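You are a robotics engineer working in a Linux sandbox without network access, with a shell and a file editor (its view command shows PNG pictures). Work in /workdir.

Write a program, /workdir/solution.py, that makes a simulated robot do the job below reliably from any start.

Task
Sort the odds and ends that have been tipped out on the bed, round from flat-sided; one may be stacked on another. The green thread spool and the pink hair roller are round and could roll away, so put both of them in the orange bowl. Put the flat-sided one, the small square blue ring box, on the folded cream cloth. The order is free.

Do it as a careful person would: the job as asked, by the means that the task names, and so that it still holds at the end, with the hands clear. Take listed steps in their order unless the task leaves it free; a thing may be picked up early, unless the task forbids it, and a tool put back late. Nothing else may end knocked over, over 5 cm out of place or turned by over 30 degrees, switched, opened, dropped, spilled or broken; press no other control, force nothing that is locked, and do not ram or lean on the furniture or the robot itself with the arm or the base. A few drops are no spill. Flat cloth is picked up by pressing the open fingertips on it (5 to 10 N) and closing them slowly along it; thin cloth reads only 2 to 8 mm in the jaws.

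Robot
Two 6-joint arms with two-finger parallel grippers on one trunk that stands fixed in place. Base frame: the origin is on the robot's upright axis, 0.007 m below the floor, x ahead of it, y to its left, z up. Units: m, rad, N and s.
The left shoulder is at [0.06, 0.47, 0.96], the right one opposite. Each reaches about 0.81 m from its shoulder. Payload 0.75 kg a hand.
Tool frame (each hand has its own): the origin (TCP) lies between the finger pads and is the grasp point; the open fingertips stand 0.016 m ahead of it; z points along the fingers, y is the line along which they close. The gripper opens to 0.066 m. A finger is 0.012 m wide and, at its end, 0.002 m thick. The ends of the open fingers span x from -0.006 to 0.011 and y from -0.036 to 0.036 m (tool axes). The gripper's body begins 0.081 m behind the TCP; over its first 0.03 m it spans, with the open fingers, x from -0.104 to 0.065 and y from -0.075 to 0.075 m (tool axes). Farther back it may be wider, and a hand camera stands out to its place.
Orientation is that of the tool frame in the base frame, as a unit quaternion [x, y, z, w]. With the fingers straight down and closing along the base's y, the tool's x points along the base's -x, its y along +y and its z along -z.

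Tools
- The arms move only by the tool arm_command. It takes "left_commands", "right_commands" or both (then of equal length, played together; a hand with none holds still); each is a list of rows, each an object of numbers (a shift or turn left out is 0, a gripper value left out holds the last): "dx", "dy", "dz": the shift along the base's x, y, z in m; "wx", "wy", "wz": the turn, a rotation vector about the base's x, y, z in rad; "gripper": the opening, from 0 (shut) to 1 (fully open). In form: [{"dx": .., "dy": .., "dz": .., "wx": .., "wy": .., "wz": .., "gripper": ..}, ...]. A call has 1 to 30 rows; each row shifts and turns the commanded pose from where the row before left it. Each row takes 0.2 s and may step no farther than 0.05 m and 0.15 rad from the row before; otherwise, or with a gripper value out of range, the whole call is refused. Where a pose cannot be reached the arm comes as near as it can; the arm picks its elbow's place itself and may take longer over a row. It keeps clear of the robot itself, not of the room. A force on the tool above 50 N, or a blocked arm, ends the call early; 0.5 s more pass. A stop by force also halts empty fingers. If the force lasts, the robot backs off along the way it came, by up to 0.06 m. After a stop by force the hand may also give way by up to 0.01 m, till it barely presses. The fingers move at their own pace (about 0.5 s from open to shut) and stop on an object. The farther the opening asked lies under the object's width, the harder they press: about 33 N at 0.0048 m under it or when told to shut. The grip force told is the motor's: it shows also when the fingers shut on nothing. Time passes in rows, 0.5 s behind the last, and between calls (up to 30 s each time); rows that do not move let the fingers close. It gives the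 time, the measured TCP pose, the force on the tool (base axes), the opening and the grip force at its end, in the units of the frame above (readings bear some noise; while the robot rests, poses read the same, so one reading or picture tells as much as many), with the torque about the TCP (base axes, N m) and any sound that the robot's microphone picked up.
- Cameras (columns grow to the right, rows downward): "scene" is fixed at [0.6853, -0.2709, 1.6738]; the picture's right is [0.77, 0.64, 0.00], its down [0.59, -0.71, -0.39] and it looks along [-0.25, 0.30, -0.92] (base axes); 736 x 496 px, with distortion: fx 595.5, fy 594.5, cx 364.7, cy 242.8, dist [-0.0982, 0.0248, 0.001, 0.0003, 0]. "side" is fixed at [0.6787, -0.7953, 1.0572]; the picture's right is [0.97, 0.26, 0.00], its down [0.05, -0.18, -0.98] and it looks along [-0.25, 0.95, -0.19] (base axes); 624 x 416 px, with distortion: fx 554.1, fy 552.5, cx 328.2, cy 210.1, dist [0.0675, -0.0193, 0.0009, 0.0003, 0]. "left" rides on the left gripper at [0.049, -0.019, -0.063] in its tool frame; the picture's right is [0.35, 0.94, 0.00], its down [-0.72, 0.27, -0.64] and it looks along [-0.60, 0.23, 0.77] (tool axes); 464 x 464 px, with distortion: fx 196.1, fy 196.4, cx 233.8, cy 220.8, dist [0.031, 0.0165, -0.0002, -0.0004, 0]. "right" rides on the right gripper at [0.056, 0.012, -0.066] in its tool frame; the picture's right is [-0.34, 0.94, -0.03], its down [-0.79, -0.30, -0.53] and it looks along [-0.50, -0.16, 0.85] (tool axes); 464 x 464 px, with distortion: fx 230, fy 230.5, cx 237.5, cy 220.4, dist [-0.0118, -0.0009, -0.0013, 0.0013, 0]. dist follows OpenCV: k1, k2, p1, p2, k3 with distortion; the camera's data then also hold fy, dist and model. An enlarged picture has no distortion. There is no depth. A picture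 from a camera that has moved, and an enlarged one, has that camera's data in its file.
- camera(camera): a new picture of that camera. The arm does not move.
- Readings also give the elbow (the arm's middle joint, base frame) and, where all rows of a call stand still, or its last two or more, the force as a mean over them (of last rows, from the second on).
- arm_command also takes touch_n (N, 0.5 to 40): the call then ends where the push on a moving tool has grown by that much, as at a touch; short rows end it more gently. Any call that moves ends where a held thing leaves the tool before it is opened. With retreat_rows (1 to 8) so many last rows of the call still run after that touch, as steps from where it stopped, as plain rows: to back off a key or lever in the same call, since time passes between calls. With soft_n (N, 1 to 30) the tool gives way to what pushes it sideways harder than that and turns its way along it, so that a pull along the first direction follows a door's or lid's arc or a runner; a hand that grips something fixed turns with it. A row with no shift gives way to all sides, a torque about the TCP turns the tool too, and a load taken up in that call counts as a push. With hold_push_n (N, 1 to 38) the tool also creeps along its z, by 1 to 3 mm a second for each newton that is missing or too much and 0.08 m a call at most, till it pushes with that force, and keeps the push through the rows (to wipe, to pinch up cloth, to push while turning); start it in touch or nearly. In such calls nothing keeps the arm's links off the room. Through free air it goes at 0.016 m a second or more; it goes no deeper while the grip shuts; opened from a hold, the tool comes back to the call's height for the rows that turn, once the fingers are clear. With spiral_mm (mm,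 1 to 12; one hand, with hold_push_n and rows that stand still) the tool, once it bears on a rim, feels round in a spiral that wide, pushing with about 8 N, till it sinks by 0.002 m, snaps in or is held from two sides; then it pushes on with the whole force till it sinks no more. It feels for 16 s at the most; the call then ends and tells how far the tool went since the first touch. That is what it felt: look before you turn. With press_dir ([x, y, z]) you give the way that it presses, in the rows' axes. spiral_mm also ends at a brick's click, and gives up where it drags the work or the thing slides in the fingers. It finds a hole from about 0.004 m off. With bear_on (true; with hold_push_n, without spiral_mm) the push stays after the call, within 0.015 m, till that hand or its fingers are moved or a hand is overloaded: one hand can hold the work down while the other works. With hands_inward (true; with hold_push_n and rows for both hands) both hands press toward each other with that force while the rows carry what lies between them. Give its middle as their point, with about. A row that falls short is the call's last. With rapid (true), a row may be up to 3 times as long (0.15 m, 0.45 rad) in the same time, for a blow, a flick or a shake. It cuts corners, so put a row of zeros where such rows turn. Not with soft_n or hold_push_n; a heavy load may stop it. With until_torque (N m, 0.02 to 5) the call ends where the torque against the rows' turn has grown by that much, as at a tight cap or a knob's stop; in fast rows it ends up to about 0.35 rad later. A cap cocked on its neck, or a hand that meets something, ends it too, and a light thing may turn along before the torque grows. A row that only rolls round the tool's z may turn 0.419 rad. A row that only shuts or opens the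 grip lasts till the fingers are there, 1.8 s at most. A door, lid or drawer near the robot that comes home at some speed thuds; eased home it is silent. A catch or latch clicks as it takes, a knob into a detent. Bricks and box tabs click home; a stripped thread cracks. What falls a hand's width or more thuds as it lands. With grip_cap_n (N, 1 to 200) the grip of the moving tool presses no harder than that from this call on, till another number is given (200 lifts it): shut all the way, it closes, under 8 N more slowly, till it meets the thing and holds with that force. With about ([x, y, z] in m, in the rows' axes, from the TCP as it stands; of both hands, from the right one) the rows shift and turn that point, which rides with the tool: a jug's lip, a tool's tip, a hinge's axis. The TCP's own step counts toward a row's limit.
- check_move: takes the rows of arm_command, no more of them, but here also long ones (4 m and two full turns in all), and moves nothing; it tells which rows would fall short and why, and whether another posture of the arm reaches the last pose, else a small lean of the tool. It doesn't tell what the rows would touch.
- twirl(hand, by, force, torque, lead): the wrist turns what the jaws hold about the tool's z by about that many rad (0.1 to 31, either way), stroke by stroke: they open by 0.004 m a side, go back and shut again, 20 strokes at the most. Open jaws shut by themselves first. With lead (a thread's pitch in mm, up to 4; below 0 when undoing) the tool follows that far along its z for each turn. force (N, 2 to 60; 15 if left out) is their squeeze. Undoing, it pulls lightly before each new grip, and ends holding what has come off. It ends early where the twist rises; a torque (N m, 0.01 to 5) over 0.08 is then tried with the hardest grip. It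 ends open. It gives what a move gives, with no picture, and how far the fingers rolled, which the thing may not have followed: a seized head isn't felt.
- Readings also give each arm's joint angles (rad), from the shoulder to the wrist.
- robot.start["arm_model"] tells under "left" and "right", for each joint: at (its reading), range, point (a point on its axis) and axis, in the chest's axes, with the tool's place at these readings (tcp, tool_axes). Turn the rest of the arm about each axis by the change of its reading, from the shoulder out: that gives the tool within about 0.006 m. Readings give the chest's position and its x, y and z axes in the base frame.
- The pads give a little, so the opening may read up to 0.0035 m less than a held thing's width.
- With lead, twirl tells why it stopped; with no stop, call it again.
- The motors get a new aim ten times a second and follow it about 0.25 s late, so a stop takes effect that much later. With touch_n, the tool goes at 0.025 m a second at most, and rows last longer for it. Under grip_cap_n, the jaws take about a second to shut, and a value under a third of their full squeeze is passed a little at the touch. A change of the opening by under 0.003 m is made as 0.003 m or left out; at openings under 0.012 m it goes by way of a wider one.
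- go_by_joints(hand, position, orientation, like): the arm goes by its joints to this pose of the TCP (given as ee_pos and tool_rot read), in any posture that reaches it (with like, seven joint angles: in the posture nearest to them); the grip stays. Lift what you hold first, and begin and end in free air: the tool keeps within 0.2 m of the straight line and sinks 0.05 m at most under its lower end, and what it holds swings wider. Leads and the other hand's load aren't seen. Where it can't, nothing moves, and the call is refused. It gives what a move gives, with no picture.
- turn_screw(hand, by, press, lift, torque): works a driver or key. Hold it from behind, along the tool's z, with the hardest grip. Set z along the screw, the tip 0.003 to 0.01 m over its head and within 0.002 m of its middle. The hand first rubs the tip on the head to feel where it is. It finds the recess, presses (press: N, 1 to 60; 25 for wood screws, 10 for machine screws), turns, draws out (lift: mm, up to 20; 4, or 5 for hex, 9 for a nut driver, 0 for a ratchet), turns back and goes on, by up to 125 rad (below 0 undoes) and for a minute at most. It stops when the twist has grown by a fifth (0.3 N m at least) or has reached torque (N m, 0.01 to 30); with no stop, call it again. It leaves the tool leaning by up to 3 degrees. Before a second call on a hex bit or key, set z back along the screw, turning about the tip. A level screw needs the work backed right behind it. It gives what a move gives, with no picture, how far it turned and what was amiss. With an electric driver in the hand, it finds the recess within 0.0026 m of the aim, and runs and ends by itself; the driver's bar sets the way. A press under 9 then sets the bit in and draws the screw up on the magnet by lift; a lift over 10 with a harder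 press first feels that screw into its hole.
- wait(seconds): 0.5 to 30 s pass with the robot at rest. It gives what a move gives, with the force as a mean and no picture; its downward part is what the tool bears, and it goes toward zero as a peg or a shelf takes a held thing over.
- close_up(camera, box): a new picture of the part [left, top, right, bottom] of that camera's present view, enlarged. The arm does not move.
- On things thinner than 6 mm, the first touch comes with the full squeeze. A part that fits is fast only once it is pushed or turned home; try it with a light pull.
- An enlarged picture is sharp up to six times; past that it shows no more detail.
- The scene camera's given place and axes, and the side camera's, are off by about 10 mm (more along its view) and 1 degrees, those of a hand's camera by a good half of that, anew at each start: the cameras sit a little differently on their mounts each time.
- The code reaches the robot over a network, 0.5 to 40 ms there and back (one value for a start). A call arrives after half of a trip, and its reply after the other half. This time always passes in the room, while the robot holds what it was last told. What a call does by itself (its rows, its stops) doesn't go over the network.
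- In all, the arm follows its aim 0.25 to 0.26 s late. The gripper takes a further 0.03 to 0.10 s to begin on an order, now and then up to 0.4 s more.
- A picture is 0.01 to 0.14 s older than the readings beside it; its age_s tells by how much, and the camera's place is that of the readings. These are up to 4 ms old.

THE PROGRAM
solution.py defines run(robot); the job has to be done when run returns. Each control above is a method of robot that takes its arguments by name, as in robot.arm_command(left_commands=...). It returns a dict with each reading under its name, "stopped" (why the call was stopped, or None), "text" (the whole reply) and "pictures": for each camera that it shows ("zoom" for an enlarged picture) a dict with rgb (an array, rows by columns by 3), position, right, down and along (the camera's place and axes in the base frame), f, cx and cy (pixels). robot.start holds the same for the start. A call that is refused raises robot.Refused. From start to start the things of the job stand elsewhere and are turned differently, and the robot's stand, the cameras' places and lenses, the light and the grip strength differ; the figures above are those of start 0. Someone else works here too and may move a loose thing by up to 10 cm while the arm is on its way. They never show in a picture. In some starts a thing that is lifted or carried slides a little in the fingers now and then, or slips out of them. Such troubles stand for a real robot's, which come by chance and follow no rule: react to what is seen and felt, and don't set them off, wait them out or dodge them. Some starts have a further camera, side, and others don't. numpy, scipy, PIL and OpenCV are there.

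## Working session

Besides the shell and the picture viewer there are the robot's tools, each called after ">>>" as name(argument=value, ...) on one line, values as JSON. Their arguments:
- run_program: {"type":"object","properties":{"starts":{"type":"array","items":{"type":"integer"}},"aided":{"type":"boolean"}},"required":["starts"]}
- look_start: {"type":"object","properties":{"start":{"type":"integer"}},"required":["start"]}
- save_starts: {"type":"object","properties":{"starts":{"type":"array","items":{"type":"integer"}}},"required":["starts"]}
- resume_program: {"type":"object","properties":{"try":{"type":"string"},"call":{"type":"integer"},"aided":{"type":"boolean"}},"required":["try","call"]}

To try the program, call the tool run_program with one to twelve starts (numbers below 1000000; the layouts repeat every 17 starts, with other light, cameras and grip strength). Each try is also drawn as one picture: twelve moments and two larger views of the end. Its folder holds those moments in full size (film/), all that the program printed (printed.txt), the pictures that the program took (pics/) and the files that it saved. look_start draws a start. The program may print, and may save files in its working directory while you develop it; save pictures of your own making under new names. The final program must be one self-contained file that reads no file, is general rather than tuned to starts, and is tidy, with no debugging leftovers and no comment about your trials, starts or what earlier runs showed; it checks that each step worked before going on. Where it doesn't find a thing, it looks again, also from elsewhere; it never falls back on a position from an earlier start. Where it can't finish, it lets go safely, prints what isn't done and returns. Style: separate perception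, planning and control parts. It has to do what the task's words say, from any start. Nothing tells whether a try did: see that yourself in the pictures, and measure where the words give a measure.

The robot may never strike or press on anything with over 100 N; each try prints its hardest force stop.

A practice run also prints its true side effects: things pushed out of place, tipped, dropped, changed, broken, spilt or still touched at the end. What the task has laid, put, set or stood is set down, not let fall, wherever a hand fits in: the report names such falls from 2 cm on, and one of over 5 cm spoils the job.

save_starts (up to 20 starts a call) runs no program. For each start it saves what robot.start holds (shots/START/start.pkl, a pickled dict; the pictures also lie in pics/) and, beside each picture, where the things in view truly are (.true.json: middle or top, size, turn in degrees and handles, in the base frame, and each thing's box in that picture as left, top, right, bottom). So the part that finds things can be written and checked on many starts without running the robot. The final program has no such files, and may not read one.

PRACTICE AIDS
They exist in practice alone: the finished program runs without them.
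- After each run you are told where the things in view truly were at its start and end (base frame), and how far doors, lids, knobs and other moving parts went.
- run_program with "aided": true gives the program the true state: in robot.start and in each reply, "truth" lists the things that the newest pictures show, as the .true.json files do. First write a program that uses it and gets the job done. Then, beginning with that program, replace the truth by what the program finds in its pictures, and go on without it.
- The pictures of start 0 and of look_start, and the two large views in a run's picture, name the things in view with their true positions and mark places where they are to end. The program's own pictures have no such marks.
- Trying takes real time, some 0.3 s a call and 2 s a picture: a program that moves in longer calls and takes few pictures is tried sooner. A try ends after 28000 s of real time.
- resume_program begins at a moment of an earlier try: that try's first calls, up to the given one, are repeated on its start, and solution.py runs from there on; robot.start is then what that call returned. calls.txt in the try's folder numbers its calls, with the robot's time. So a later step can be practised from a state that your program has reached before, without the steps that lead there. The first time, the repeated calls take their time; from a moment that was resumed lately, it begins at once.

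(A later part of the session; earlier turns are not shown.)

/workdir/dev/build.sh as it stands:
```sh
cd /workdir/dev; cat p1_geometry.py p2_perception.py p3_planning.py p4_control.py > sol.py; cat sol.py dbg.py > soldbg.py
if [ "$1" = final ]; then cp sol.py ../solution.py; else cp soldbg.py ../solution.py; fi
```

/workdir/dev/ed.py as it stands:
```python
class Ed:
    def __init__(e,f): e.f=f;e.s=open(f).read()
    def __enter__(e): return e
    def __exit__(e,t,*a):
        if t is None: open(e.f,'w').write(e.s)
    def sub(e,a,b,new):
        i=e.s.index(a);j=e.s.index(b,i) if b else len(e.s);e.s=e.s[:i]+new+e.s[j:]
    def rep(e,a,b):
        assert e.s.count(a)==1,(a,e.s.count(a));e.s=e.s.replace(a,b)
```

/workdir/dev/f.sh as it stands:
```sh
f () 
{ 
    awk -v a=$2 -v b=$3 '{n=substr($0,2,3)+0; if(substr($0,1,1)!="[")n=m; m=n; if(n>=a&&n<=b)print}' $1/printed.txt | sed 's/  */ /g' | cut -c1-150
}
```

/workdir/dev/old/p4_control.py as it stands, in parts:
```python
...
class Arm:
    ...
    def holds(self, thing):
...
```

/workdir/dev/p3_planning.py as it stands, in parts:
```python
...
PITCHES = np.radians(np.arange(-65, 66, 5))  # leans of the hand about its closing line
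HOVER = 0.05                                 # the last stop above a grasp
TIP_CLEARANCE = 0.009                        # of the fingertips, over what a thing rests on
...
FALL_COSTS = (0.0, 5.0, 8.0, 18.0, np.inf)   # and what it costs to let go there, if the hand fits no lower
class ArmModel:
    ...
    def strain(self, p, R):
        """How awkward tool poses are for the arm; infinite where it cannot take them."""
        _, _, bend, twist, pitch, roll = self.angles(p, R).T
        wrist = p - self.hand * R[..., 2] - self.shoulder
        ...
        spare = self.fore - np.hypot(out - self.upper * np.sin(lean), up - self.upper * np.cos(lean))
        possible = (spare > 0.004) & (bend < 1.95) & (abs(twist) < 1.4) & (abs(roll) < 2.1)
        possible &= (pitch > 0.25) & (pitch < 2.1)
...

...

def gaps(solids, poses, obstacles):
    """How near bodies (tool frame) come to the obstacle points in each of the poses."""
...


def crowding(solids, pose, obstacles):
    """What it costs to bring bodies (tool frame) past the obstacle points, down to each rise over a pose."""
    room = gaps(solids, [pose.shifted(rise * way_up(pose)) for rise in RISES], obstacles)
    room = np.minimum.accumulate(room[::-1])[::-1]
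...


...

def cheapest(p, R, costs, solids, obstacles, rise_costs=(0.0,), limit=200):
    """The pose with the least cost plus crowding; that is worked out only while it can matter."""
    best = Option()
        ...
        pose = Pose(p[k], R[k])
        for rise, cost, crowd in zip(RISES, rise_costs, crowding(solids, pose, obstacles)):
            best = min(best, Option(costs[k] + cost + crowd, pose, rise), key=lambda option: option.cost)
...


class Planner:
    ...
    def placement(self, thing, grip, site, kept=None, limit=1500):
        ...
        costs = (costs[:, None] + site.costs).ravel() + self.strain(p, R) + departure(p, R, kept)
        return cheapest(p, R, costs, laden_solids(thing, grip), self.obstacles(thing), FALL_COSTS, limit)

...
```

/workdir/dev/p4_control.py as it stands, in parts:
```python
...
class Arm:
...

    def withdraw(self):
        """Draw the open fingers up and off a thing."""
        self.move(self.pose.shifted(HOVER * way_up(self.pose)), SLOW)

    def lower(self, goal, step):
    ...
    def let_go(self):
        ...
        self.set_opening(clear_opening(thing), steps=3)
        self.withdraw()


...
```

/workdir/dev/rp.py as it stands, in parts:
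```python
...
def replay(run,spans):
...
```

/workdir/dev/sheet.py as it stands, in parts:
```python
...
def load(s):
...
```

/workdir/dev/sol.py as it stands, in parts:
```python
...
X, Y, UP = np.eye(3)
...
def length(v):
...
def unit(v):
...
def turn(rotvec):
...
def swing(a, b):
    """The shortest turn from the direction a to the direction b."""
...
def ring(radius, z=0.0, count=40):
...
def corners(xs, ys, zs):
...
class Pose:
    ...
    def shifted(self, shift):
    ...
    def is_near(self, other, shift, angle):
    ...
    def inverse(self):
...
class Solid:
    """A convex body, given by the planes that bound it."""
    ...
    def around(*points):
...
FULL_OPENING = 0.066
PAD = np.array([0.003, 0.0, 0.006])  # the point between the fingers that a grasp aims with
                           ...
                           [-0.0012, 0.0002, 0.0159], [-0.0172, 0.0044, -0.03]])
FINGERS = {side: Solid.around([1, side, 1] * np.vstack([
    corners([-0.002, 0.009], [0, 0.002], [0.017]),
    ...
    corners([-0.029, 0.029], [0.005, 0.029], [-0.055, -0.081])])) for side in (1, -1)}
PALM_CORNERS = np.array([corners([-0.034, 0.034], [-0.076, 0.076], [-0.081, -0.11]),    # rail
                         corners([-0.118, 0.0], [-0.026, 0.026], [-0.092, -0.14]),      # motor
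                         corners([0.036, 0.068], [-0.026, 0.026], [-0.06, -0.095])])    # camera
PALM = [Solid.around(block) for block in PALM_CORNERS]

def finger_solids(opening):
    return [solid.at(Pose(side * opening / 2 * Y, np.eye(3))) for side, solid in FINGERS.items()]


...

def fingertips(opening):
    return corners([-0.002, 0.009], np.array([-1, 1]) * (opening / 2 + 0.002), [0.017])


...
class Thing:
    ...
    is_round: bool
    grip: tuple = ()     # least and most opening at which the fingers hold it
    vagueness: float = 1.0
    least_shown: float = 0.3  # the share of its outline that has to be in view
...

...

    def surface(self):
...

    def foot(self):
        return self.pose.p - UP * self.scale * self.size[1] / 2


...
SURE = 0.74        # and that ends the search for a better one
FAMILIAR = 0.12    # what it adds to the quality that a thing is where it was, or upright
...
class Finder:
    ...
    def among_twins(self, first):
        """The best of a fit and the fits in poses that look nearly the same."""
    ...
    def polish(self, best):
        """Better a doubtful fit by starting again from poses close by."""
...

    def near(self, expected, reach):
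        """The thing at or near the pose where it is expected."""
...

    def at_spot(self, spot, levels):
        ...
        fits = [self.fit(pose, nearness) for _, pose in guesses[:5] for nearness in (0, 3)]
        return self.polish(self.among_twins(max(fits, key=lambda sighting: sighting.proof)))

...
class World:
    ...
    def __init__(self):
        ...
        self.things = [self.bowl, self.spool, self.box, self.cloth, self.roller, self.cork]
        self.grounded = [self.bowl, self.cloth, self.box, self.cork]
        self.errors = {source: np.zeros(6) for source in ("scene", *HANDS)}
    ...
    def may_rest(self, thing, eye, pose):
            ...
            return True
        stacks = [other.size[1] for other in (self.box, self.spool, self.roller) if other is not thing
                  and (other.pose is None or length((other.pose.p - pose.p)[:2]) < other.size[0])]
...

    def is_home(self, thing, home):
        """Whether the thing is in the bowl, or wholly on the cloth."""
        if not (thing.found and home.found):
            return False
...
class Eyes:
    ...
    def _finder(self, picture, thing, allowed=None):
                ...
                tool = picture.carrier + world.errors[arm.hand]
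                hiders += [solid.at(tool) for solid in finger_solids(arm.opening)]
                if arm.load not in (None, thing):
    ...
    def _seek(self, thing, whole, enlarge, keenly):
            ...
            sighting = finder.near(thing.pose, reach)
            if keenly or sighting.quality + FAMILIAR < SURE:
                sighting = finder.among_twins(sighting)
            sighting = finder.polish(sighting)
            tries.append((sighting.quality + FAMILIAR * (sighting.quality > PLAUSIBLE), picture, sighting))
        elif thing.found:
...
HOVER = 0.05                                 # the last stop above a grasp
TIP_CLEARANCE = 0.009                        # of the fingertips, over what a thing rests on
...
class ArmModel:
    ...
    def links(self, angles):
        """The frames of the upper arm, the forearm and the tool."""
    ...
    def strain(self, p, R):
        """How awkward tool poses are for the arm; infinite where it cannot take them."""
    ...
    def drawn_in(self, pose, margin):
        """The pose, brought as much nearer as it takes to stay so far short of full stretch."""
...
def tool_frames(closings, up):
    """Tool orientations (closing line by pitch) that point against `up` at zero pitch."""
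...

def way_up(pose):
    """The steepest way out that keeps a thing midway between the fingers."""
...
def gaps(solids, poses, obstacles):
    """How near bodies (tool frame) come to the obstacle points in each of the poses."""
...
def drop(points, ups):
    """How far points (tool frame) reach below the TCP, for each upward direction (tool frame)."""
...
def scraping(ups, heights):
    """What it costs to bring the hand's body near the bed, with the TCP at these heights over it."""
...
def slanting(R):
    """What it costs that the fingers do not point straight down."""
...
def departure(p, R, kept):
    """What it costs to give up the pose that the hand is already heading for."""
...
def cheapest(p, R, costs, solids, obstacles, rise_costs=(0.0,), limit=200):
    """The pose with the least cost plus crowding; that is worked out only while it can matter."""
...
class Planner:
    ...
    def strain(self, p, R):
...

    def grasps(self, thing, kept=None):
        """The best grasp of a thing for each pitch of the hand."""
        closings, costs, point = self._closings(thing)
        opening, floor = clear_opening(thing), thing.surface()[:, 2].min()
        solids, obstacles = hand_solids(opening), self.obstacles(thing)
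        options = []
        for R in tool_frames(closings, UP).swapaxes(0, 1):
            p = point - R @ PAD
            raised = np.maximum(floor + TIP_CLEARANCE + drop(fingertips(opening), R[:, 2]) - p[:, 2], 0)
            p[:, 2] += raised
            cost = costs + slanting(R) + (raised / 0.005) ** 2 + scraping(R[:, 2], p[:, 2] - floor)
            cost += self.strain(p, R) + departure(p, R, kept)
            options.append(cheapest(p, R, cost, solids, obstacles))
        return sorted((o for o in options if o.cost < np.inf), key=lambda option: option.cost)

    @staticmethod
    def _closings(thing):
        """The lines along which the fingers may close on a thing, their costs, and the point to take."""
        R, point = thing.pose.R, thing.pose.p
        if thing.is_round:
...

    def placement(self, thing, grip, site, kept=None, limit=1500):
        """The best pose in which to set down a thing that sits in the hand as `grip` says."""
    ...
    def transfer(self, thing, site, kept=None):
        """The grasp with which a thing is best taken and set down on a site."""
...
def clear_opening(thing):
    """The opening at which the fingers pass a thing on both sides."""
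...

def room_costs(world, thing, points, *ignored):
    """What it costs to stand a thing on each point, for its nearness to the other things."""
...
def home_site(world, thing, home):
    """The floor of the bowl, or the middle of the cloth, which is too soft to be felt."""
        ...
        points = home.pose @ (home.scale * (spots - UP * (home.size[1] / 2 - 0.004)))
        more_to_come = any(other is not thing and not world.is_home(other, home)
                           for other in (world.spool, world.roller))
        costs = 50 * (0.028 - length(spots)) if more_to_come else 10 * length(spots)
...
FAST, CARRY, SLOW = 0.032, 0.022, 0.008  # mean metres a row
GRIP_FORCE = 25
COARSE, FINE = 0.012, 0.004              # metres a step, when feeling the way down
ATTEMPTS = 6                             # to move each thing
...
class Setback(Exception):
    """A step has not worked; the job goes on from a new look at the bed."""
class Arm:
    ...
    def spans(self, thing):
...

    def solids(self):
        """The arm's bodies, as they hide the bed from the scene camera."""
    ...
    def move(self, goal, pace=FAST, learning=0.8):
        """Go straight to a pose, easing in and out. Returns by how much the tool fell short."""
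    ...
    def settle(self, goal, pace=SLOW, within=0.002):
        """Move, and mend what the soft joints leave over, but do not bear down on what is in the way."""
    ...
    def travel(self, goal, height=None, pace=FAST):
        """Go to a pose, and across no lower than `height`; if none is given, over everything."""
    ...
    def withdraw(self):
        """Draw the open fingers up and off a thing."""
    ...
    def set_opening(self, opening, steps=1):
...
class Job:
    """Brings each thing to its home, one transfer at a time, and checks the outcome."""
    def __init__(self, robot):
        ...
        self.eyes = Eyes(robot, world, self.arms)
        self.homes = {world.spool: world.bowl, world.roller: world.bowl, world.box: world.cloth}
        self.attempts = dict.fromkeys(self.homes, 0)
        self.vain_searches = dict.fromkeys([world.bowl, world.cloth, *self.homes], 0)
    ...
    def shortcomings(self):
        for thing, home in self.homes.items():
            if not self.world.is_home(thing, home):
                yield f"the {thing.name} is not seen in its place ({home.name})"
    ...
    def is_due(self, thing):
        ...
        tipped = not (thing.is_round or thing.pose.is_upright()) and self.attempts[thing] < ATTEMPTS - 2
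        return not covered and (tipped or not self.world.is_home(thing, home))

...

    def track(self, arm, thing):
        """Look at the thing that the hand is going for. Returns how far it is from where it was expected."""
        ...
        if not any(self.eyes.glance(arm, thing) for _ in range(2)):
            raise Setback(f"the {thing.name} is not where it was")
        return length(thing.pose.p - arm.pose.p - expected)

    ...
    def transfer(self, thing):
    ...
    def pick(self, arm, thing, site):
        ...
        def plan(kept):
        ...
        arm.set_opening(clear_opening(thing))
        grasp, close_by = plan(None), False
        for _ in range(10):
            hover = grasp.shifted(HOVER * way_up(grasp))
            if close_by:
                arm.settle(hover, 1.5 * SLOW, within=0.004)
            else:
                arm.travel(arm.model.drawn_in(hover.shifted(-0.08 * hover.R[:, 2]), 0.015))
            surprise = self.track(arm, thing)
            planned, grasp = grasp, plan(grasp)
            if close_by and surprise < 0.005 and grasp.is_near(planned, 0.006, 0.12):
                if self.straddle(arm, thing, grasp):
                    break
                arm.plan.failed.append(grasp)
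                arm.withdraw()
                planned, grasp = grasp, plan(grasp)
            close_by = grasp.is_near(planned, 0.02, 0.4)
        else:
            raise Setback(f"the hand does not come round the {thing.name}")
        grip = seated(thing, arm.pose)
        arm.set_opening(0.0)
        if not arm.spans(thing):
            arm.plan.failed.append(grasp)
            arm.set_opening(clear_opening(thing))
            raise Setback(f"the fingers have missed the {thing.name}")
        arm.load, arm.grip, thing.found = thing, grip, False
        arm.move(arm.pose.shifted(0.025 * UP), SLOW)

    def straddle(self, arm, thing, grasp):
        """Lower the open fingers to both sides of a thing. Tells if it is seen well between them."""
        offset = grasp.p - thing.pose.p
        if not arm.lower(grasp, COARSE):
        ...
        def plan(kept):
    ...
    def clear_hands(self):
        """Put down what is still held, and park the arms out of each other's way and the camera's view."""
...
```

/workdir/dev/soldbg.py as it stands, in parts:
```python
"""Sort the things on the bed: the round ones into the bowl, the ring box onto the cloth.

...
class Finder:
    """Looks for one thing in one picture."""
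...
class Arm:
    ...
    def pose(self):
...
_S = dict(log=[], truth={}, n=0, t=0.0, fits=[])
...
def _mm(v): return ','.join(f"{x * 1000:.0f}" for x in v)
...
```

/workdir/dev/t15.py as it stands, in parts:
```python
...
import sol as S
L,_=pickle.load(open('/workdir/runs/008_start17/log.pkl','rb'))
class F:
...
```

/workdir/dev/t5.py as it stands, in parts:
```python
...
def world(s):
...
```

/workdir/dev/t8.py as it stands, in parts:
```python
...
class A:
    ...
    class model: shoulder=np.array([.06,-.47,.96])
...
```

View /workdir/view/a.png

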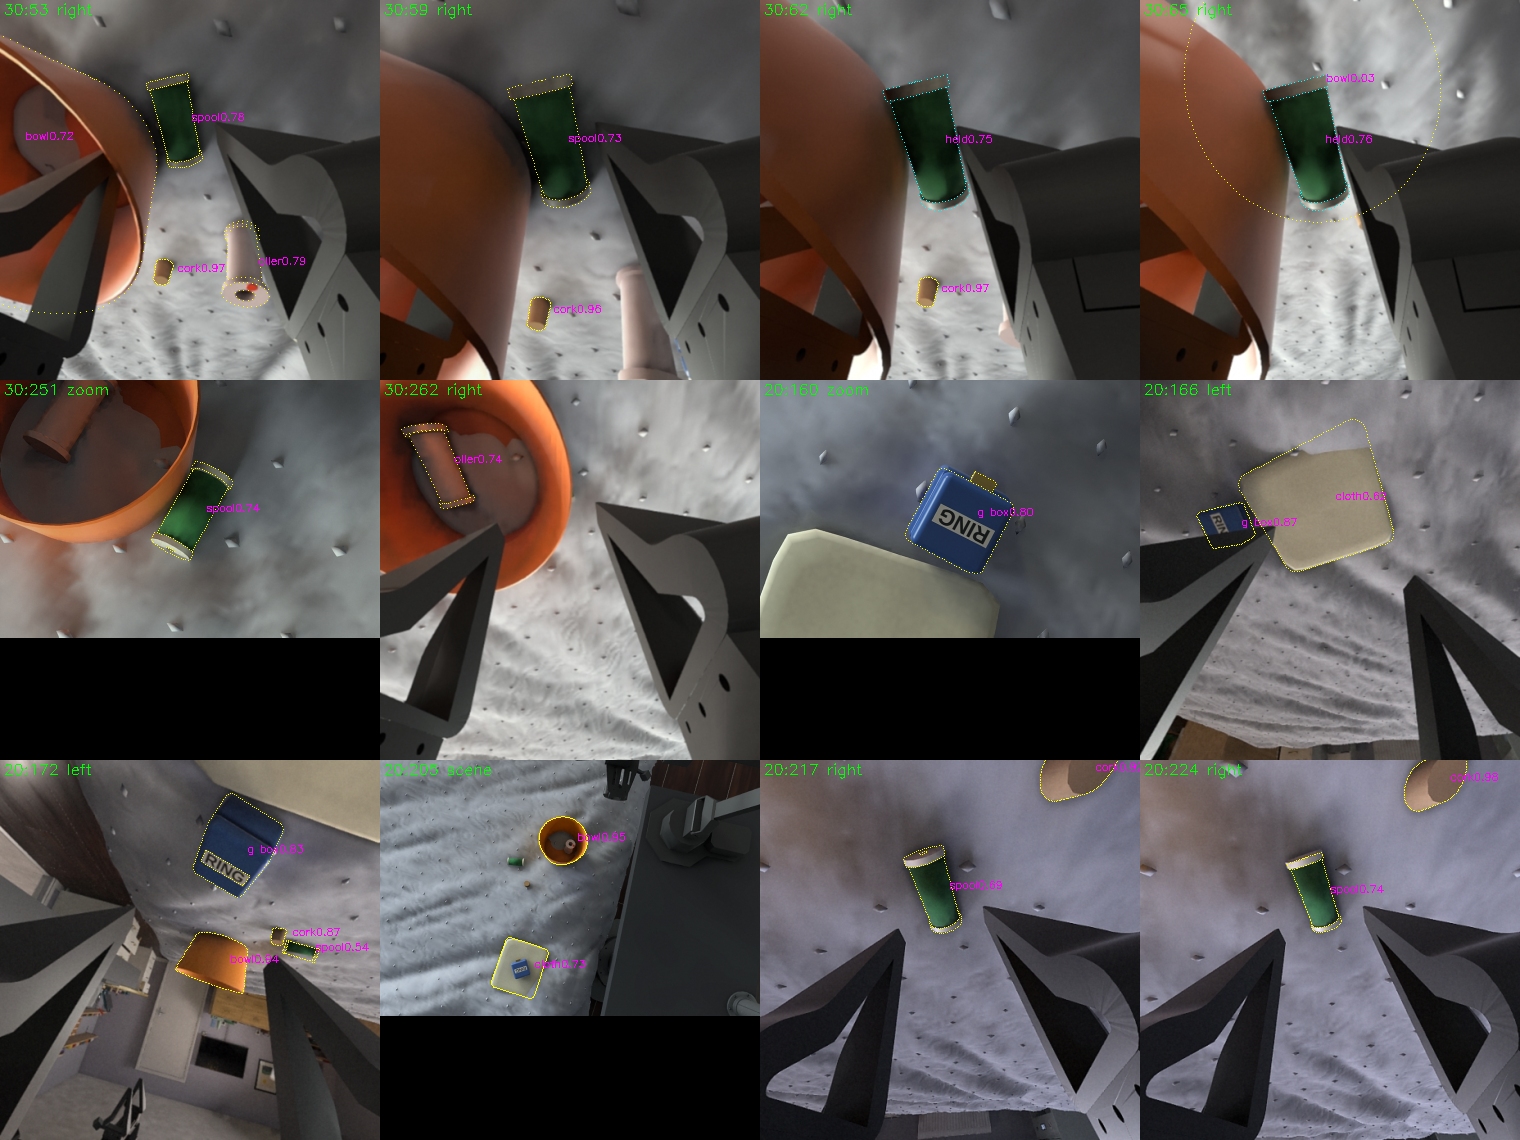

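```bash
cd /workdir/dev; . ./f.sh; f ../runs/009_start20 209 236 | grep -vE "cloth|roller|g box|bowl|cork" | cut -c1-110
```

```text
[209 264.8] SURVEY [-1.3 -7.5 3.6 0.5 0.4 0.1] cpu 1.1
[209 264.8] plan right thread spool 14.6 tilt 5 q [21. 65. 62. -2. 48. 13.] cpu 3.4
[209 264.8] plan left thread spool inf cpu 0.0
[209 264.8] PICK right thread spool 
[210 270.5] jaws 0.047 0.0473 0.0
[210 270.5] plan right thread spool 14.6 tilt 5 q [21. 65. 62. -2. 48. 13.] cpu 3.5
[211 276.9] move r 553,-284,849 short 3,1,6 Fz 0.4 trim -1,-3,1 o 0.0473
[212 277.6] move r 553,-284,836 short -2,-1,-1 Fz 2.7 trim -2,-4,0 o 0.0473
[213 277.6] see right spool q0.79 p 558,-285,694 z -98,-16,-12 s0.99 err 1,9,1 
[213 277.6] glance r 3,3,1,3,4,-2 cpu 0.3
[213 277.6] plan right thread spool 15.8 tilt 10 q [21. 63. 68. -3. 39. 14.] cpu 4.0
[214 284.1] move r 560,-285,754 short 3,1,1 Fz 5.6 trim -0,-3,1 o 0.0473
[215 284.1] see right spool q0.64 p 558,-284,694 z -98,-17,-11 s0.98 err 1,9,1 
[215 284.1] glance r 1,-2,-1,4,3,-2 cpu 0.5
[215 284.1] plan right thread spool 13.2 tilt 5 q [21. 66. 62. -2. 48. 13.] cpu 3.3
[216 289.4] move r 560,-284,754 short 0,0,1 Fz 4.6 trim 0,-3,2 o 0.0473
[217 289.4] see right spool q0.69 p 558,-287,695 z 98,18,4 s0.98 err 1,7,2 MOVED 
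[217 289.4] glance r 1,-1,-0,4,3,-2 cpu 5.3
[217 289.4] plan right thread spool 13.6 tilt 4 q [19. 68. 57. 5. 55. 6.] cpu 3.3
[218 298.9] move r 560,-284,742 short 1,1,0 Fz 4.9 trim 0,-3,2 o 0.0473
[219 299.9] move r 560,-285,731 short 1,0,1 Fz 5.4 trim 1,-3,2 o 0.0473
[220 300.8] move r 560,-286,720 short 0,-0,0 Fz 6.6 trim 1,-3,2 o 0.0473
[221 301.7] move r 560,-287,709 short -1,-0,-10 Fz 20.0 trim 1,-3,2 o 0.0473
[221 301.7] BLOCKED True 1,0,10
[222 303.6] move r 561,-290,769 short -0,-0,1 Fz -9.3 trim 0,-3,3 o 0.0473
[222 303.6] plan right thread spool 16.2 tilt 4 q [19. 68. 57. 5. 55. 6.] cpu 3.5
[223 307.8] move r 561,-290,758 short 1,-1,-1 Fz 4.5 trim 1,-3,2 o 0.0473
[224 307.8] see right spool q0.74 p 558,-287,692 z 98,19,10 s0.98 err 2,6,-1 
[224 307.8] glance r 1,-0,1,5,3,-2 cpu 0.5
[224 307.8] plan right thread spool 15.9 tilt 6 q [19. 65. 63. 4. 47. 6.] cpu 3.9
[225 313.1] move r 561,-288,749 short -0,-0,0 Fz 4.6 trim 1,-3,2 o 0.0473
[226 314.0] move r 561,-288,738 short 1,-0,0 Fz 5.1 trim 1,-4,2 o 0.0473
[227 314.9] move r 561,-288,727 short 0,0,0 Fz 4.1 trim 1,-3,2 o 0.0473
[228 315.9] move r 561,-287,716 short 0,0,-5 Fz 15.1 trim 1,-3,2 o 0.0473
[229 316.8] move r 561,-287,705 short -0,-0,-16 Fz 29.6 trim 1,-3,2 o 0.0473
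[229 316.8] BLOCKED True 0,0,16
[230 318.7] move r 561,-290,770 short -1,-0,-0 Fz -8.5 trim 0,-3,2 o 0.0473
[230 318.7] plan right thread spool 18.3 tilt 8 q [ 23. 66. 60. -10. 50. 18.] cpu 3.8
[231 324.1] move r 559,-280,756 short -0,-0,-0 Fz 4.3 trim 0,-4,2 o 0.0473
[232 324.1] see right spool q0.66 p 559,-287,692 z 97,20,13 s0.98 err 3,6,-1 
[232 324.1] glance r -1,-2,-0,5,3,-2 cpu 0.5
[232 324.1] plan right thread spool 18.6 tilt 13 q [ 24. 64. 66. -16. 44. 24.] cpu 3.6
[233 329.1] move r 558,-283,743 short 2,-0,0 Fz 4.8 trim 1,-4,2 o 0.0473
[234 330.0] move r 559,-284,730 short 0,0,-0 Fz 4.1 trim 1,-4,2 o 0.0473
[235 330.9] move r 560,-285,718 short 1,-2,-9 Fz 20.3 trim 1,-4,2 o 0.0462
[235 330.9] BLOCKED True -2,2,21
[236 332.9] move r 557,-276,776 short -2,0,-0 Fz -9.0 trim -0,-4,2 o 0.0473
[236 332.9] plan right thread spool 20.7 tilt 10 q [20. 63. 68. -1. 39. 9.] cpu 3.6
```

```bash
cd /workdir/dev; grep " cal " ../runs/009_start20/printed.txt | cut -c1-160; python - <<'EOF'
import pickle,numpy as np
L,_=pickle.load(open('/workdir/runs/009_start20/log.pkl','rb'))
for n in (220,221,227,228,229,234,235,241,242):
    r=L[n][2];print(n,r['right_ee_pos'],r['right_ft_force'],r['right_ft_torque'])
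last={}
for n,(_,_,r) in enumerate(L):
    for t in r.get('truth') or []:
        if t['name'] in('drip bowl','thread spool') and np.abs(np.array(t['centre'])-last.get(t['name'],0)).max()>.0025:
            last[t['name']]=np.array(t['centre']);print(n,t['name'][-5:],t['centre'],t['tilt'],end=' | ')
EOF
```

```text
[  1   0.0]   cal right False [(0.99, array([ 51.9,  12.9, -70.1]))]
[  2   0.0]   cal left False [(0.98, array([ 53.3, -19.6, -63.2]))]
[ 10  15.1]   cal right True [(0.99, array([ 51.9,  12.9, -70.1])), (0.99, array([ 51.9,  12.9, -70.1]))]
[164 222.6]   cal left True [(0.98, array([ 53.3, -19.6, -63.2])), (0.82, array([ 53.2, -19.8, -63. ]))]
220 [0.559, -0.2846, 0.7198] [-21.3, -6.9, 6.6] [-0.01, -0.33, -0.02]
221 [0.5599, -0.2854, 0.719] [-28.8, -8.8, 20.0] [-0.37, -0.06, -0.22]
227 [0.5588, -0.2874, 0.7261] [5.8, 2.4, 4.1] [-0.04, 0.3, -0.03]
228 [0.5589, -0.2871, 0.7199] [6.1, 2.6, 15.1] [-0.54, 0.66, -0.25]
229 [0.5591, -0.2867, 0.7197] [-5.1, 0.4, 29.6] [-1.09, 1.01, -0.54]
234 [0.5601, -0.2821, 0.7311] [5.5, 2.4, 4.1] [-0.11, 0.3, -0.14]
235 [0.5599, -0.2809, 0.7271] [0.8, 2.3, 20.3] [0.15, 1.03, 0.1]
241 [0.5601, -0.2838, 0.7222] [-16.3, -7.1, 7.5] [-0.1, 0.31, -0.07]
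242 [0.5615, -0.283, 0.7218] [-27.4, -11.3, 23.0] [0.26, 0.83, 0.21]
0 spool [0.397, -0.136, 0.781] 4 | 0  bowl [0.414, -0.369, 0.736] 7 | 26 spool [0.399, -0.136, 0.807] 4 | 28 spool [0.4, -0.135, 0.843] 4 | 29 spool [0.427, -0.277, 0.709] 88 | 44 spool [0.423, -0.279, 0.71] 89 | 45 spool [0.423, -0.279, 0.704] 88 | 46 spool [0.426, -0.278, 0.688] 88 | 49 spool [0.439, -0.28, 0.689] 88 | 50 spool [0.455, -0.283, 0.689] 88 | 50  bowl [0.413, -0.376, 0.736] 7 | 51 spool [0.47, -0.285, 0.69] 88 | 54 spool [0.473, -0.285, 0.69] 88 | 55 spool [0.476, -0.285, 0.69] 88 | 57 spool [0.479, -0.285, 0.69] 88 | 60 spool [0.484, -0.286, 0.69] 88 | 63 spool [0.487, -0.292, 0.691] 89 | 64 spool [0.493, -0.297, 0.691] 89 | 66 spool [0.498, -0.3, 0.691] 89 | 68 spool [0.501, -0.302, 0.691] 89 | 70 spool [0.504, -0.304, 0.691] 89 | 73 spool [0.508, -0.307, 0.691] 89 | 76 spool [0.512, -0.31, 0.691] 89 | 77 spool [0.517, -0.313, 0.691] 89 | 77  bowl [0.414, -0.379, 0.736] 7 | 79 spool [0.522, -0.315, 0.692] 90 | 83 spool [0.524, -0.318, 0.692] 90 | 87 spool [0.53, -0.319, 0.692] 90 | 88 spool [0.548, -0.305, 0.693] 90 | 90 spool [0.554, -0.294, 0.693] 90 | 92 spool [0.557, -0.29, 0.693] 87 | 94 spool [0.56, -0.29, 0.693] 87 | 101 spool [0.56, -0.293, 0.693] 89 | 108 spool [0.557, -0.293, 0.693] 90 | 140 spool [0.56, -0.292, 0.694] 89 | 211 spool [0.557, -0.293, 0.693] 89 | 253 spool [0.556, -0.296, 0.693] 90 | 265 spool [0.556, -0.299, 0.693] 88 | 266 spool [0.555, -0.303, 0.693] 90 | 269 spool [0.553, -0.306, 0.693] 90 | 272 spool [0.551, -0.309, 0.693] 90 | 278 spool [0.548, -0.319, 0.692] 89 | 280 spool [0.546, -0.323, 0.692] 89 | 282 spool [0.542, -0.324, 0.692] 90 | 293 spool [0.539, -0.324, 0.692] 90 | 299 spool [0.535, -0.323, 0.692] 90 | 301 spool [0.54, -0.318, 0.692] 90 | 303 spool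 [0.542, -0.315, 0.692] 89 | 307 spool [0.545, -0.313, 0.692] 90 | 312 spool [0.55, -0.306, 0.692] 90 | 313 spool [0.552, -0.303, 0.693] 90 | 316 spool [0.555, -0.301, 0.693] 90 | 320 spool [0.557, -0.298, 0.693] 89 | 325 spool [0.56, -0.296, 0.693] 90 | 335 spool [0.562, -0.293, 0.693] 90 | 345 spool [0.565, -0.291, 0.693] 90 | 358 spool [0.568, -0.287, 0.693] 90 | 362 spool [0.572, -0.283, 0.694] 90 | 366 spool [0.575, -0.279, 0.694] 90 | 370 spool [0.577, -0.276, 0.694] 90 | 374 spool [0.58, -0.272, 0.694] 90 | 380 spool [0.583, -0.27, 0.694] 90 | 387 spool [0.585, -0.267, 0.694] 90 | 395 spool [0.588, -0.263, 0.695] 90 | 407 spool [0.59, -0.26, 0.695] 90 | 
```

```bash
cd /workdir/dev; grep -n "\.grip\b\|grip=\|clear_opening\|spans\|hand_solids" p*_*.py | grep -v "arm.grip\|self.grip" | cut -c1-150; cat > t14.py <<'EOF'
import sys
from rp import *
orig=S.Finder.among_twins
def at(f,first,*a):
    r=orig(f,first,*a)
    if f.thing.name=='ring box' and first.pose and S._S['n']>=int(sys.argv[2]):
        print(S._S['n'],'first',round(first.quality,2),round(first.detail,2),S._mm(first.pose.p),S._mm(first.pose.R[:,2]/10),'->',round(r.quality,2),round(r.detail,2),S._mm(r.pose.R[:,2]/10))
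    return r
S.Finder.among_twins=at
replay(sys.argv[1],[(0,30),(135,int(sys.argv[3]))])
EOF
OMP_NUM_THREADS=1 python t14.py 009_start20 150 172 | grep first
```

```text
p1_geometry.py:146:def hand_solids(opening):
p1_geometry.py:197:    return cylinder("thread spool", 0.0135, 0.056, parts, twins=[], grip=(0.016, 0.032))
p1_geometry.py:206:    return cylinder("hair roller", 0.016, 0.06, parts, twins=turns(X, [180]), grip=(0.016, 0.037))
p1_geometry.py:223:                 is_round=False, grip=(0.034, 0.06))
p2_perception.py:645:            for spot in spots + self._finder(whole, thing).spots(levels[0], 8 if thing.grip else 3):
p2_perception.py:657:        return [bed, bed + self.world.box.size[1]] if thing.is_round and thing.grip and not from_afar else [bed]
p3_planning.py:183:        opening, floor = clear_opening(thing), thing.surface()[:, 2].min()
p3_planning.py:184:        solids, obstacles = hand_solids(opening), self.obstacles(thing)
p3_planning.py:231:        costs += (np.maximum(drop(fingertips(clear_opening(thing)), normal) + 0.003 - height, 0) / 0.003) ** 2
p3_planning.py:259:def clear_opening(thing):
p3_planning.py:265:    return hand_solids(clear_opening(thing)) + [solid.at(grip) for solid in thing.solids]
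p4_control.py:31:        if self.load and not self.spans(self.load):
p4_control.py:41:    def spans(self, thing):
p4_control.py:42:        return thing.grip[0] < self.opening < thing.grip[1]
p4_control.py:49:        return [link.at(upper), link.at(fore)] + [s.at(self.pose) for s in [wrist] + hand_solids(self.opening)]
p4_control.py:141:        self.set_opening(clear_opening(thing), steps=3)
p4_control.py:295:        arm.set_opening(clear_opening(thing))
p4_control.py:316:        if not arm.spans(thing):
p4_control.py:318:            arm.set_opening(clear_opening(thing))
157 first 0.94 0.38 413,-58,704 -20,13,97 -> 0.94 0.38 -20,13,97
172 first 0.83 0.28 414,-61,728 -15,13,98 -> 0.83 0.28 -15,13,98
```

```bash
cd /workdir/dev; cat > t14.py <<'EOF'
import sys
from rp import *
orig=S.Finder.among_twins
def at(f,first,*a):
    r=orig(f,first,*a)
    if f.thing.name=='ring box' and first.pose and S._S['n']>=int(sys.argv[2]):
        print(S._S['n'],'first',round(first.quality,2),round(first.detail,2),S._mm(first.pose.p),S._mm(first.pose.R[:,2]/10),'->',round(r.quality,2),round(r.detail,2),S._mm(r.pose.R[:,2]/10))
    return r
S.Finder.among_twins=at
o2=S.Finder.at_spot
def sp(f,spot,levels):
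    if f.thing.name=='ring box' and S._S['n']==157 and spot[1]>-.1:
        rng=np.random.default_rng(0)
        for k in range(10): o2(f,spot+np.r_[rng.normal(size=2)*.003,0],[levels[0]+rng.normal()*.012])
    return o2(f,spot,levels)
S.Finder.at_spot=sp
replay(sys.argv[1],[(0,30),(135,int(sys.argv[3]))])
EOF
OMP_NUM_THREADS=1 python t14.py 009_start20 150 160 | grep first; . ./f.sh; f ../runs/009_start20 157 162 | cut -c1-120
```

```text
157 first 0.94 0.38 413,-58,704 -20,13,97 -> 0.94 0.38 -20,13,97
[157 214.2] see scene bowl q0.94 p 413,-372,731 z -8,-8,99 s0.99 err -1,7,-5 
[158 214.2] see scene spool q0.82 p 561,-287,676 z -98,-17,-9 s1.00 err 2,5,-17 
[160 214.2] see scene ng box q0.80 p 411,-57,731 z -10,6,-99 s0.98 err -2,8,20 MOVED BAD
[160 214.2] see scene cloth q0.74 p 454,54,717 z -10,-3,99 s1.02 err 1,4,-0 
[161 214.2] see scene roller q0.84 p 387,-373,716 z -8,-7,99 s0.99 err -0,7,-6 
[162 214.2] see scene cork q0.96 p 498,-218,710 z -7,-1,100 s0.97 err -1,7,-3 
[162 214.2] SURVEY [ 1.2 -8. 4. 0.6 0.5 0. ] cpu 3.4
[162 214.2] plan right ring box 73.5 tilt 40 q [40. 57. 86. 80. 27. 75.] cpu 0.6
[162 214.2] plan right ring box 77.8 tilt 40 q [40. 57. 86. 80. 27. 75.] cpu 0.5
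[162 214.2] plan left ring box 68.3 tilt 45 q [-45. 76. 45. -55. 49. 93.] cpu 0.5
```

```bash
cd /workdir/dev; cat > /tmp/e8.py <<'EOF'
from ed import Ed
with Ed('p1_geometry.py') as e:
    e.rep('''    grip: tuple = ()     # least and most opening at which the fingers hold it
''','')
    e.rep(', grip=(0.016, 0.032))',')');e.rep(', grip=(0.016, 0.037))',')');e.rep(', grip=(0.034, 0.06))',')')
    e.sub('''FINGERS = {side''','''PALM_CORNERS =''','''FINGER_CORNERS = np.vstack([corners([-0.002, 0.009], [0, 0.002], [0.017]),
                            corners([-0.025, 0.025], [0.004, 0.027], [-0.042]),
                            corners([-0.029, 0.029], [0.005, 0.029], [-0.055, -0.081])])
''')
    e.sub('''

def finger_solids''','''def fingertips''','''CAMERA_VIEW = Solid.around(PALM_CORNERS[-1], PAD)


def finger_corners(opening):
    return [(FINGER_CORNERS + Y * opening / 2) * [1, side, 1] for side in (1, -1)]


def hand_solids(opening):
    """The hand's bodies in the tool frame, the space between the fingers included."""
    return PALM + [Solid.around(*finger_corners(opening))]


''')
    e.rep('''    def foot(self):''','''    def width(self, line):
        """The thing's extent along a line in its own axes."""
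        return np.ptp(self.skin @ line) * self.scale

    def foot(self):''')
with Ed('p2_perception.py') as e:
    e.rep('''    def near(self, expected, reach):''','''    def refine(self, first):
        best = self.polish(self.among_twins(first))
        return self.refine(best) if best.quality > first.quality + FAMILIAR else best

    def near(self, expected, reach):''')
    e.rep('self.polish(self.among_twins(max(fits, key=lambda sighting: sighting.proof)))','self.refine(max(fits, key=lambda sighting: sighting.proof))')
    e.sub('''            if keenly or sighting.quality + FAMILIAR''','''            tries.append((sighting.quality''','''            doubtful = keenly or sighting.quality + FAMILIAR < SURE
            sighting = finder.refine(sighting) if doubtful else finder.polish(sighting)
''')
    e.rep('8 if thing.grip else 3','8 if thing in world.homes else 3')
    e.rep('''        return [bed, bed + self.world.box.size[1]] if thing.is_round and thing.grip and not from_afar else [bed]
''','''        return [bed] if from_afar or thing in self.world.grounded else [bed, bed + self.world.box.size[1]]
''')
    e.rep('''        self.grounded = [''','''        self.homes = {self.spool: self.bowl, self.roller: self.bowl, self.box: self.cloth}
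        self.grounded = [''')
    e.rep('for other in (self.box, self.spool, self.roller) if','for other in self.homes if')
    e.rep('hiders += [solid.at(tool) for solid in finger_solids(arm.opening)]','hiders += [Solid.around(tool @ points) for points in finger_corners(arm.opening)]')
    e.rep('''    def is_home(self, thing, home):
        """Whether the thing is in the bowl, or wholly on the cloth."""
''','''    def is_home(self, thing):
        """Whether the thing is in the bowl, or wholly on the cloth."""
        home = self.homes[thing]
''')
with Ed('p3_planning.py') as e:
    e.sub('''    def grasps(self''','''    def placement(''','''    def grasps(self, thing, kept=None):
        """The best grasp of a thing for each way of holding it and each pitch of the hand."""
        floor, obstacles = thing.surface()[:, 2].min(), self.obstacles(thing)
        options = []
        for lines, costs, point in holds(thing):
            opening = clear_opening(thing, lines[0])
            solids = hand_solids(opening) + [CAMERA_VIEW]
            closings = lines @ thing.pose.R.T
            level = np.abs(closings[:, 2]) < 0.5
            for R in tool_frames(closings[level], UP).swapaxes(0, 1) if level.any() else ():
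                p = thing.pose @ point - R @ PAD
                raised = np.maximum(floor + TIP_CLEARANCE + drop(fingertips(opening), R[:, 2]) - p[:, 2], 0)
                p[:, 2] += raised
                cost = costs[level] + slanting(R) + (raised / 0.005) ** 2 + scraping(R[:, 2], p[:, 2] - floor)
                cost += self.strain(p, R) + departure(p, R, kept)
                options.append(cheapest(p, R, cost, solids, obstacles))
        return sorted((o for o in options if o.cost < np.inf), key=lambda option: option.cost)

''')
    e.rep('''def way_up(pose):''','''def holds(thing):
    """The ways of holding a thing, in its own axes: closing lines, their costs, and the point to take."""
    middle = np.zeros(3)
    if thing.is_round:
        rising = thing.pose.R[2, 2]
        point = UP * np.sign(rising) * (thing.scale * thing.size[1] / 2 - 0.018) if abs(rising) > 0.7 else middle
        lines = ring(1, count=36)
        by_the_ends = np.array([UP, -UP]), np.full(2, 8.0), middle
        return [(lines, 3 * (lines @ thing.pose.R[2]) ** 2, point), by_the_ends]
    skews = corners([0], *[np.linspace(-0.28, 0.28, 9)] * 2)
    skews = skews[length(skews) < 0.3]
    lines = np.vstack([side * unit(np.roll(X + skews, face, 1)) for side in (1, -1) for face in range(3)])
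    over_the_clasp = np.abs(lines[:, 1]) > 0.7
    return [(lines, np.tile(90 * length(skews) ** 2, 6) + 30 * over_the_clasp, middle)]


def way_up(pose):''')
    e.rep('''        costs += (np.maximum(drop(fingertips(clear_opening(thing)), normal) + 0.003 - height, 0) / 0.003) ** 2
''','''        tips = fingertips(clear_opening(thing, grip.R[1]))
        costs += (np.maximum(drop(tips, normal) + 0.003 - height, 0) / 0.003) ** 2
''')
    e.sub('''def clear_opening(''','''def room_costs''','''def clear_opening(thing, line):
    """The opening at which the fingers pass a thing on both sides, closing along a line in its axes."""
    return min(FULL_OPENING, thing.width(line) + 0.02)


def laden_solids(thing, grip):
    return hand_solids(clear_opening(thing, grip.R[1])) + [solid.at(grip) for solid in thing.solids]


def seated(thing, tool):
    """A thing's pose in the tool frame once the closing fingers have centred and squared it."""
    grip = tool.inverse() @ thing.pose
    if thing.is_round and abs(grip.R[1, 2]) < 0.7:
        square = swing(grip.R[:, 2], unit(grip.R[:, 2] * [1, 0, 1]))
    else:
        face = grip.R[:, np.abs(grip.R[1]).argmax()]
        square = swing(face * np.sign(face[1]), Y)
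    return Pose((PAD + square @ (grip.p - PAD)) * [1, 0, 1], square @ grip.R)


''')
    e.rep('not world.is_home(other, home)\n                           for other','not world.is_home(other) for other')
with Ed('p4_control.py') as e:
    e.rep('''        if self.load and not self.spans(self.load):
''','''        if self.opening < EMPTY:
''')
    e.sub('''    def spans(self''','''    def solids(self''','')
    e.rep('''GRIP_FORCE = 25
''','''GRIP_FORCE = 25                          # newtons
EMPTY = 0.014                            # the opening under which the fingers hold nothing
''')
    e.rep('self.set_opening(clear_opening(thing), steps=3)','self.set_opening(clear_opening(thing, self.grip.R[1]), steps=3)')
    e.rep('''        self.homes = {world.spool: world.bowl, world.roller: world.bowl, world.box: world.cloth}
''','''        self.homes = world.homes
''')
    e.rep('if not self.world.is_home(thing, home):','if not self.world.is_home(thing):')
    e.rep('not self.world.is_home(thing, home))','not self.world.is_home(thing))')
    e.sub('''        arm.set_opening(clear_opening(thing))
        grasp, close_by''','''    def straddle''','''        grasp, close_by = plan(None), False
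        for _ in range(10):
            hover = grasp.shifted(HOVER * way_up(grasp))
            opening = clear_opening(thing, seated(thing, grasp).R[1])
            arm.set_opening(opening)
            if close_by:
                arm.settle(hover, 1.5 * SLOW, within=0.004)
            else:
                arm.travel(arm.model.drawn_in(hover.shifted(-0.08 * hover.R[:, 2]), 0.015))
            surprise = self.track(arm, thing, grasp)
            planned, grasp = grasp, plan(grasp)
            if close_by and surprise < 0.005 and grasp.is_near(planned, 0.006, 0.12):
                if self.straddle(arm, thing, grasp):
                    break
                arm.plan.failed.append(grasp)
                arm.withdraw()
                planned, grasp = grasp, plan(grasp)
            close_by = grasp.is_near(planned, 0.02, 0.4)
        else:
            raise Setback(f"the hand does not come round the {thing.name}")
        grip = seated(thing, arm.pose)
        arm.set_opening(0.0)
        if not EMPTY < arm.opening < thing.width(grip.R[1]) + 0.006:
            arm.plan.failed.append(grasp)
            arm.set_opening(opening)
            raise Setback(f"the fingers have missed the {thing.name}")
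        arm.load, arm.grip, thing.found = thing, grip, False
        arm.move(arm.pose.shifted(0.025 * UP), SLOW)

''')
    e.rep('''            self.track(arm, thing)
''','''            self.track(arm, thing, grasp)
''')
    e.rep('def track(self, arm, thing):','def track(self, arm, thing, grasp):')
    e.rep('''            raise Setback(f"the {thing.name} is not where it was")
''','''            arm.plan.failed.append(grasp)
            raise Setback(f"the {thing.name} is not where it was")
''')
EOF
PYTHONPATH=. python /tmp/e8.py && sh build.sh && cat > t16.py <<'EOF'
# a round thing lying against the bowl's foot
import sys,pickle,time
import numpy as np
import sol as S
L,_=pickle.load(open('/workdir/runs/008_start17/log.pkl','rb'))
class F:
    Refused=RuntimeError;start=L[0][2]
j=S.Job(F);w=j.world
def put(t,p,R=np.eye(3)): t.pose=S.Pose(np.array(p,float),R);t.found=True
put(w.bowl,[.485,-.297,.738],S.swing(S.UP,S.unit(np.array([-.09,-.08,1]))));put(w.cloth,[.5,.12,.719]);put(w.box,[.46,-.066,.735])
for t in (w.spool,w.roller):
  for a in range(0,360,45):
    R=w.bowl.pose.R@S.turn(S.UP*np.radians(a));r=t.size[0]/2
    put(t,w.bowl.pose.p+R@[.0645+r,0,-.0455+r],R@S.turn(S.X*np.pi/2));t0=time.time()
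    pl=j.arms['right'].plan;o=pl.transfer(t,S.home_site(w,t,w.bowl))
    if o.pose:
        g=S.seated(t,o.pose);op=S.clear_opening(t,g.R[1]);p=pl.placement(t,g,S.home_site(w,t,w.bowl))
        print(t.name,a,round(o.cost,1),'open',round(op,3),'tilt',round(np.degrees(np.arccos(-o.pose.R[2,2]))),'gaps',(S.gaps(S.hand_solids(op),[o.pose.shifted(k*S.way_up(o.pose)) for k in (0,.016,.03,.06,.08)],pl.obstacles(t))*1000).round(),'rise',p.rise,f"{time.time()-t0:.1f}s")
    else: print(t.name,a,'none')
  t.found=False
EOF
OMP_NUM_THREADS=1 python t16.py
```

```text
thread spool 0 none
thread spool 45 none
thread spool 90 none
thread spool 135 none
thread spool 180 none
thread spool 225 none
thread spool 270 none
thread spool 315 none
hair roller 0 none
hair roller 45 none
hair roller 90 none
hair roller 135 38.9 open 0.066 tilt 40 gaps [ 7.  4.  1. -5. -1.] rise 0.0 1.9s
hair roller 180 none
hair roller 225 none
hair roller 270 none
hair roller 315 none
```

```bash
cd /workdir/dev; cat > /tmp/e9.py <<'EOF'
from ed import Ed
with Ed('p3_planning.py') as e:
    e.rep('''def gaps(solids''','''def way_back(pose):
    """The way out along the fingers."""
    return -pose.R[:, 2]


def gaps(solids''')
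    e.rep('def crowding(solids, pose, obstacles):','def crowding(solids, pose, obstacles, way):')
    e.rep('rise * way_up(pose)) for rise','rise * way(pose)) for rise')
    e.rep('def cheapest(p, R, costs, solids, obstacles, rise_costs','def cheapest(p, R, costs, solids, obstacles, way, rise_costs')
    e.rep('crowding(solids, pose, obstacles)):','crowding(solids, pose, obstacles, way)):')
    e.rep('cheapest(p, R, cost, solids, obstacles))','cheapest(p, R, cost, solids, obstacles, way_back))')
    e.rep('self.obstacles(thing), FALL_COSTS','self.obstacles(thing), way_up, FALL_COSTS')
    e.rep('the last stop above a grasp','the last stop before a grasp')
with Ed('p4_control.py') as e:
    e.rep('''    def withdraw(self):
        """Draw the open fingers up and off a thing."""
        self.move(self.pose.shifted(HOVER * way_up(self.pose)), SLOW)
''','''    def withdraw(self, way, distance=HOVER):
        self.move(self.pose.shifted(distance * way(self.pose)), SLOW)
''')
    e.rep('self.withdraw()','self.withdraw(way_up)')
    e.rep('arm.withdraw()','arm.withdraw(way_back)')
    e.rep('HOVER * way_up(grasp)','HOVER * way_back(grasp)')
    e.rep('hover.shifted(-0.08 * hover.R[:, 2])','hover.shifted(0.08 * way_back(grasp))')
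    e.rep('arm.move(arm.pose.shifted(0.025 * UP), SLOW)','arm.withdraw(way_back, 0.035)')
EOF
PYTHONPATH=. python /tmp/e9.py && sh build.sh && sed -i 's/S.way_up/S.way_back/' t16.py && OMP_NUM_THREADS=1 python t16.py
```

```text
thread spool 0 none
thread spool 45 none
thread spool 90 none
thread spool 135 40.8 open 0.066 tilt 40 gaps [ 5. 10. 16. 30. 39.] rise 0.0 1.9s
thread spool 180 none
thread spool 225 none
thread spool 270 none
thread spool 315 none
hair roller 0 none
hair roller 45 none
hair roller 90 none
hair roller 135 34.9 open 0.066 tilt 21 gaps [-6. -2.  3. 14. 21.] rise 0.0 2.2s
hair roller 180 none
hair roller 225 none
hair roller 270 none
hair roller 315 none
```

```bash
cd /workdir/dev; cat > /tmp/e10.py <<'EOF'
from ed import Ed
with Ed('p3_planning.py') as e:
    e.rep('(bend < 1.95) & (abs(twist) < 1.4) & (abs(roll) < 2.1)','(bend < 2.3) & (abs(twist) < 1.8) & (abs(roll) < 2.8)')
EOF
PYTHONPATH=. python /tmp/e10.py && sh build.sh && sed -i "s/,'rise',p.rise,/,'q',np.degrees(pl.model.angles(o.pose.p,o.pose.R)).round(),'rise',p.rise,round(p.cost),/; s/print(t.name,a,'none')/print(t.name,a,'none',len(pl.grasps(t)))/" t16.py && OMP_NUM_THREADS=1 python t16.py; grep -rn "1.95\|2\.1)" old/*.py kin.py j.py j2.py | grep -v soldbg | head -5 | cut -c1-200
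```

```text
thread spool 0 none 0
thread spool 45 none 0
thread spool 90 21.4 open 0.066 tilt 30 gaps [ 6. 12. 17. 29. 37.] q [ 41.  71.  51. -26.  77. 143.] rise 0.0 4 2.5s
thread spool 135 23.3 open 0.066 tilt 36 gaps [ 5. 11. 16. 28. 36.] q [ 47.  54.  94. -58.  43. 142.] rise 0.0 5 2.6s
thread spool 180 none 0
thread spool 225 none 0
thread spool 270 24.2 open 0.066 tilt 40 gaps [ 4. 10. 16. 28. 36.] q [  -4.   58.   91.   60.   49. -144.] rise 0.0 5 2.3s
thread spool 315 22.9 open 0.066 tilt 36 gaps [ 5. 11. 17. 29. 37.] q [   3.   75.   47.   30.   81. -145.] rise 0.0 5 2.3s
hair roller 0 none 0
hair roller 45 none 0
hair roller 90 19.4 open 0.066 tilt 35 gaps [ 8. 14. 14. 21. 33.] q [ 42.  75.  45. -29.  83. 143.] rise 0.0 5 2.6s
hair roller 135 20.1 open 0.066 tilt 36 gaps [ 7. 13. 19. 30. 38.] q [ 47.  54.  94. -58.  43. 142.] rise 0.0 5 2.6s
hair roller 180 none 0
hair roller 225 none 0
hair roller 270 21.1 open 0.066 tilt 40 gaps [ 6. 13. 19. 30. 38.] q [  -5.   58.   91.   59.   49. -144.] rise 0.0 5 2.4s
hair roller 315 19.8 open 0.066 tilt 36 gaps [ 7. 13. 19. 31. 39.] q [   2.   75.   46.   30.   81. -145.] rise 0.0 5 2.4s
old/p3_planning.py:49:        possible = (spare > 0.004) & (bend < 1.95) & (abs(twist) < 1.4) & (abs(roll) < 2.1)
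old/p3_planning.py:50:        possible &= (pitch > 0.25) & (pitch < 2.1)
```

```bash
cd /workdir/dev; cp sol.py ../solution.py; cat >> ../solution.py <<'EOF'

def run(robot):
    np.set_printoptions(precision=2, suppress=True, linewidth=200)
    j = Job(robot); a = j.arms['right']
    j.clear_hands()
    for q in ([41,50,51,-26,77,143],[30,50,55,0,75,160],[47,35,94,-58,43,158],[30,35,94,-100,40,100],[20,15,130,0,25,0],[20,15,130,-70,35,150],[20,40,80,0,16,160],[-4,38,91,60,49,-158],[0,38,91,100,49,-120],[20,50,40,0,115,-160],[20,50,40,0,115,0]):
        g = a.model.links(np.radians(q))[2]
        try: s = a.move(g)
        except Exception as e: s = e
        r = robot.wait(seconds=0.5)
        print(q, g.p, 'short', s if isinstance(s, Exception) else s*1000, np.degrees((g - a.read)[3:]), r['right_joint angles'])
EOF
```

```text
(no output)
```

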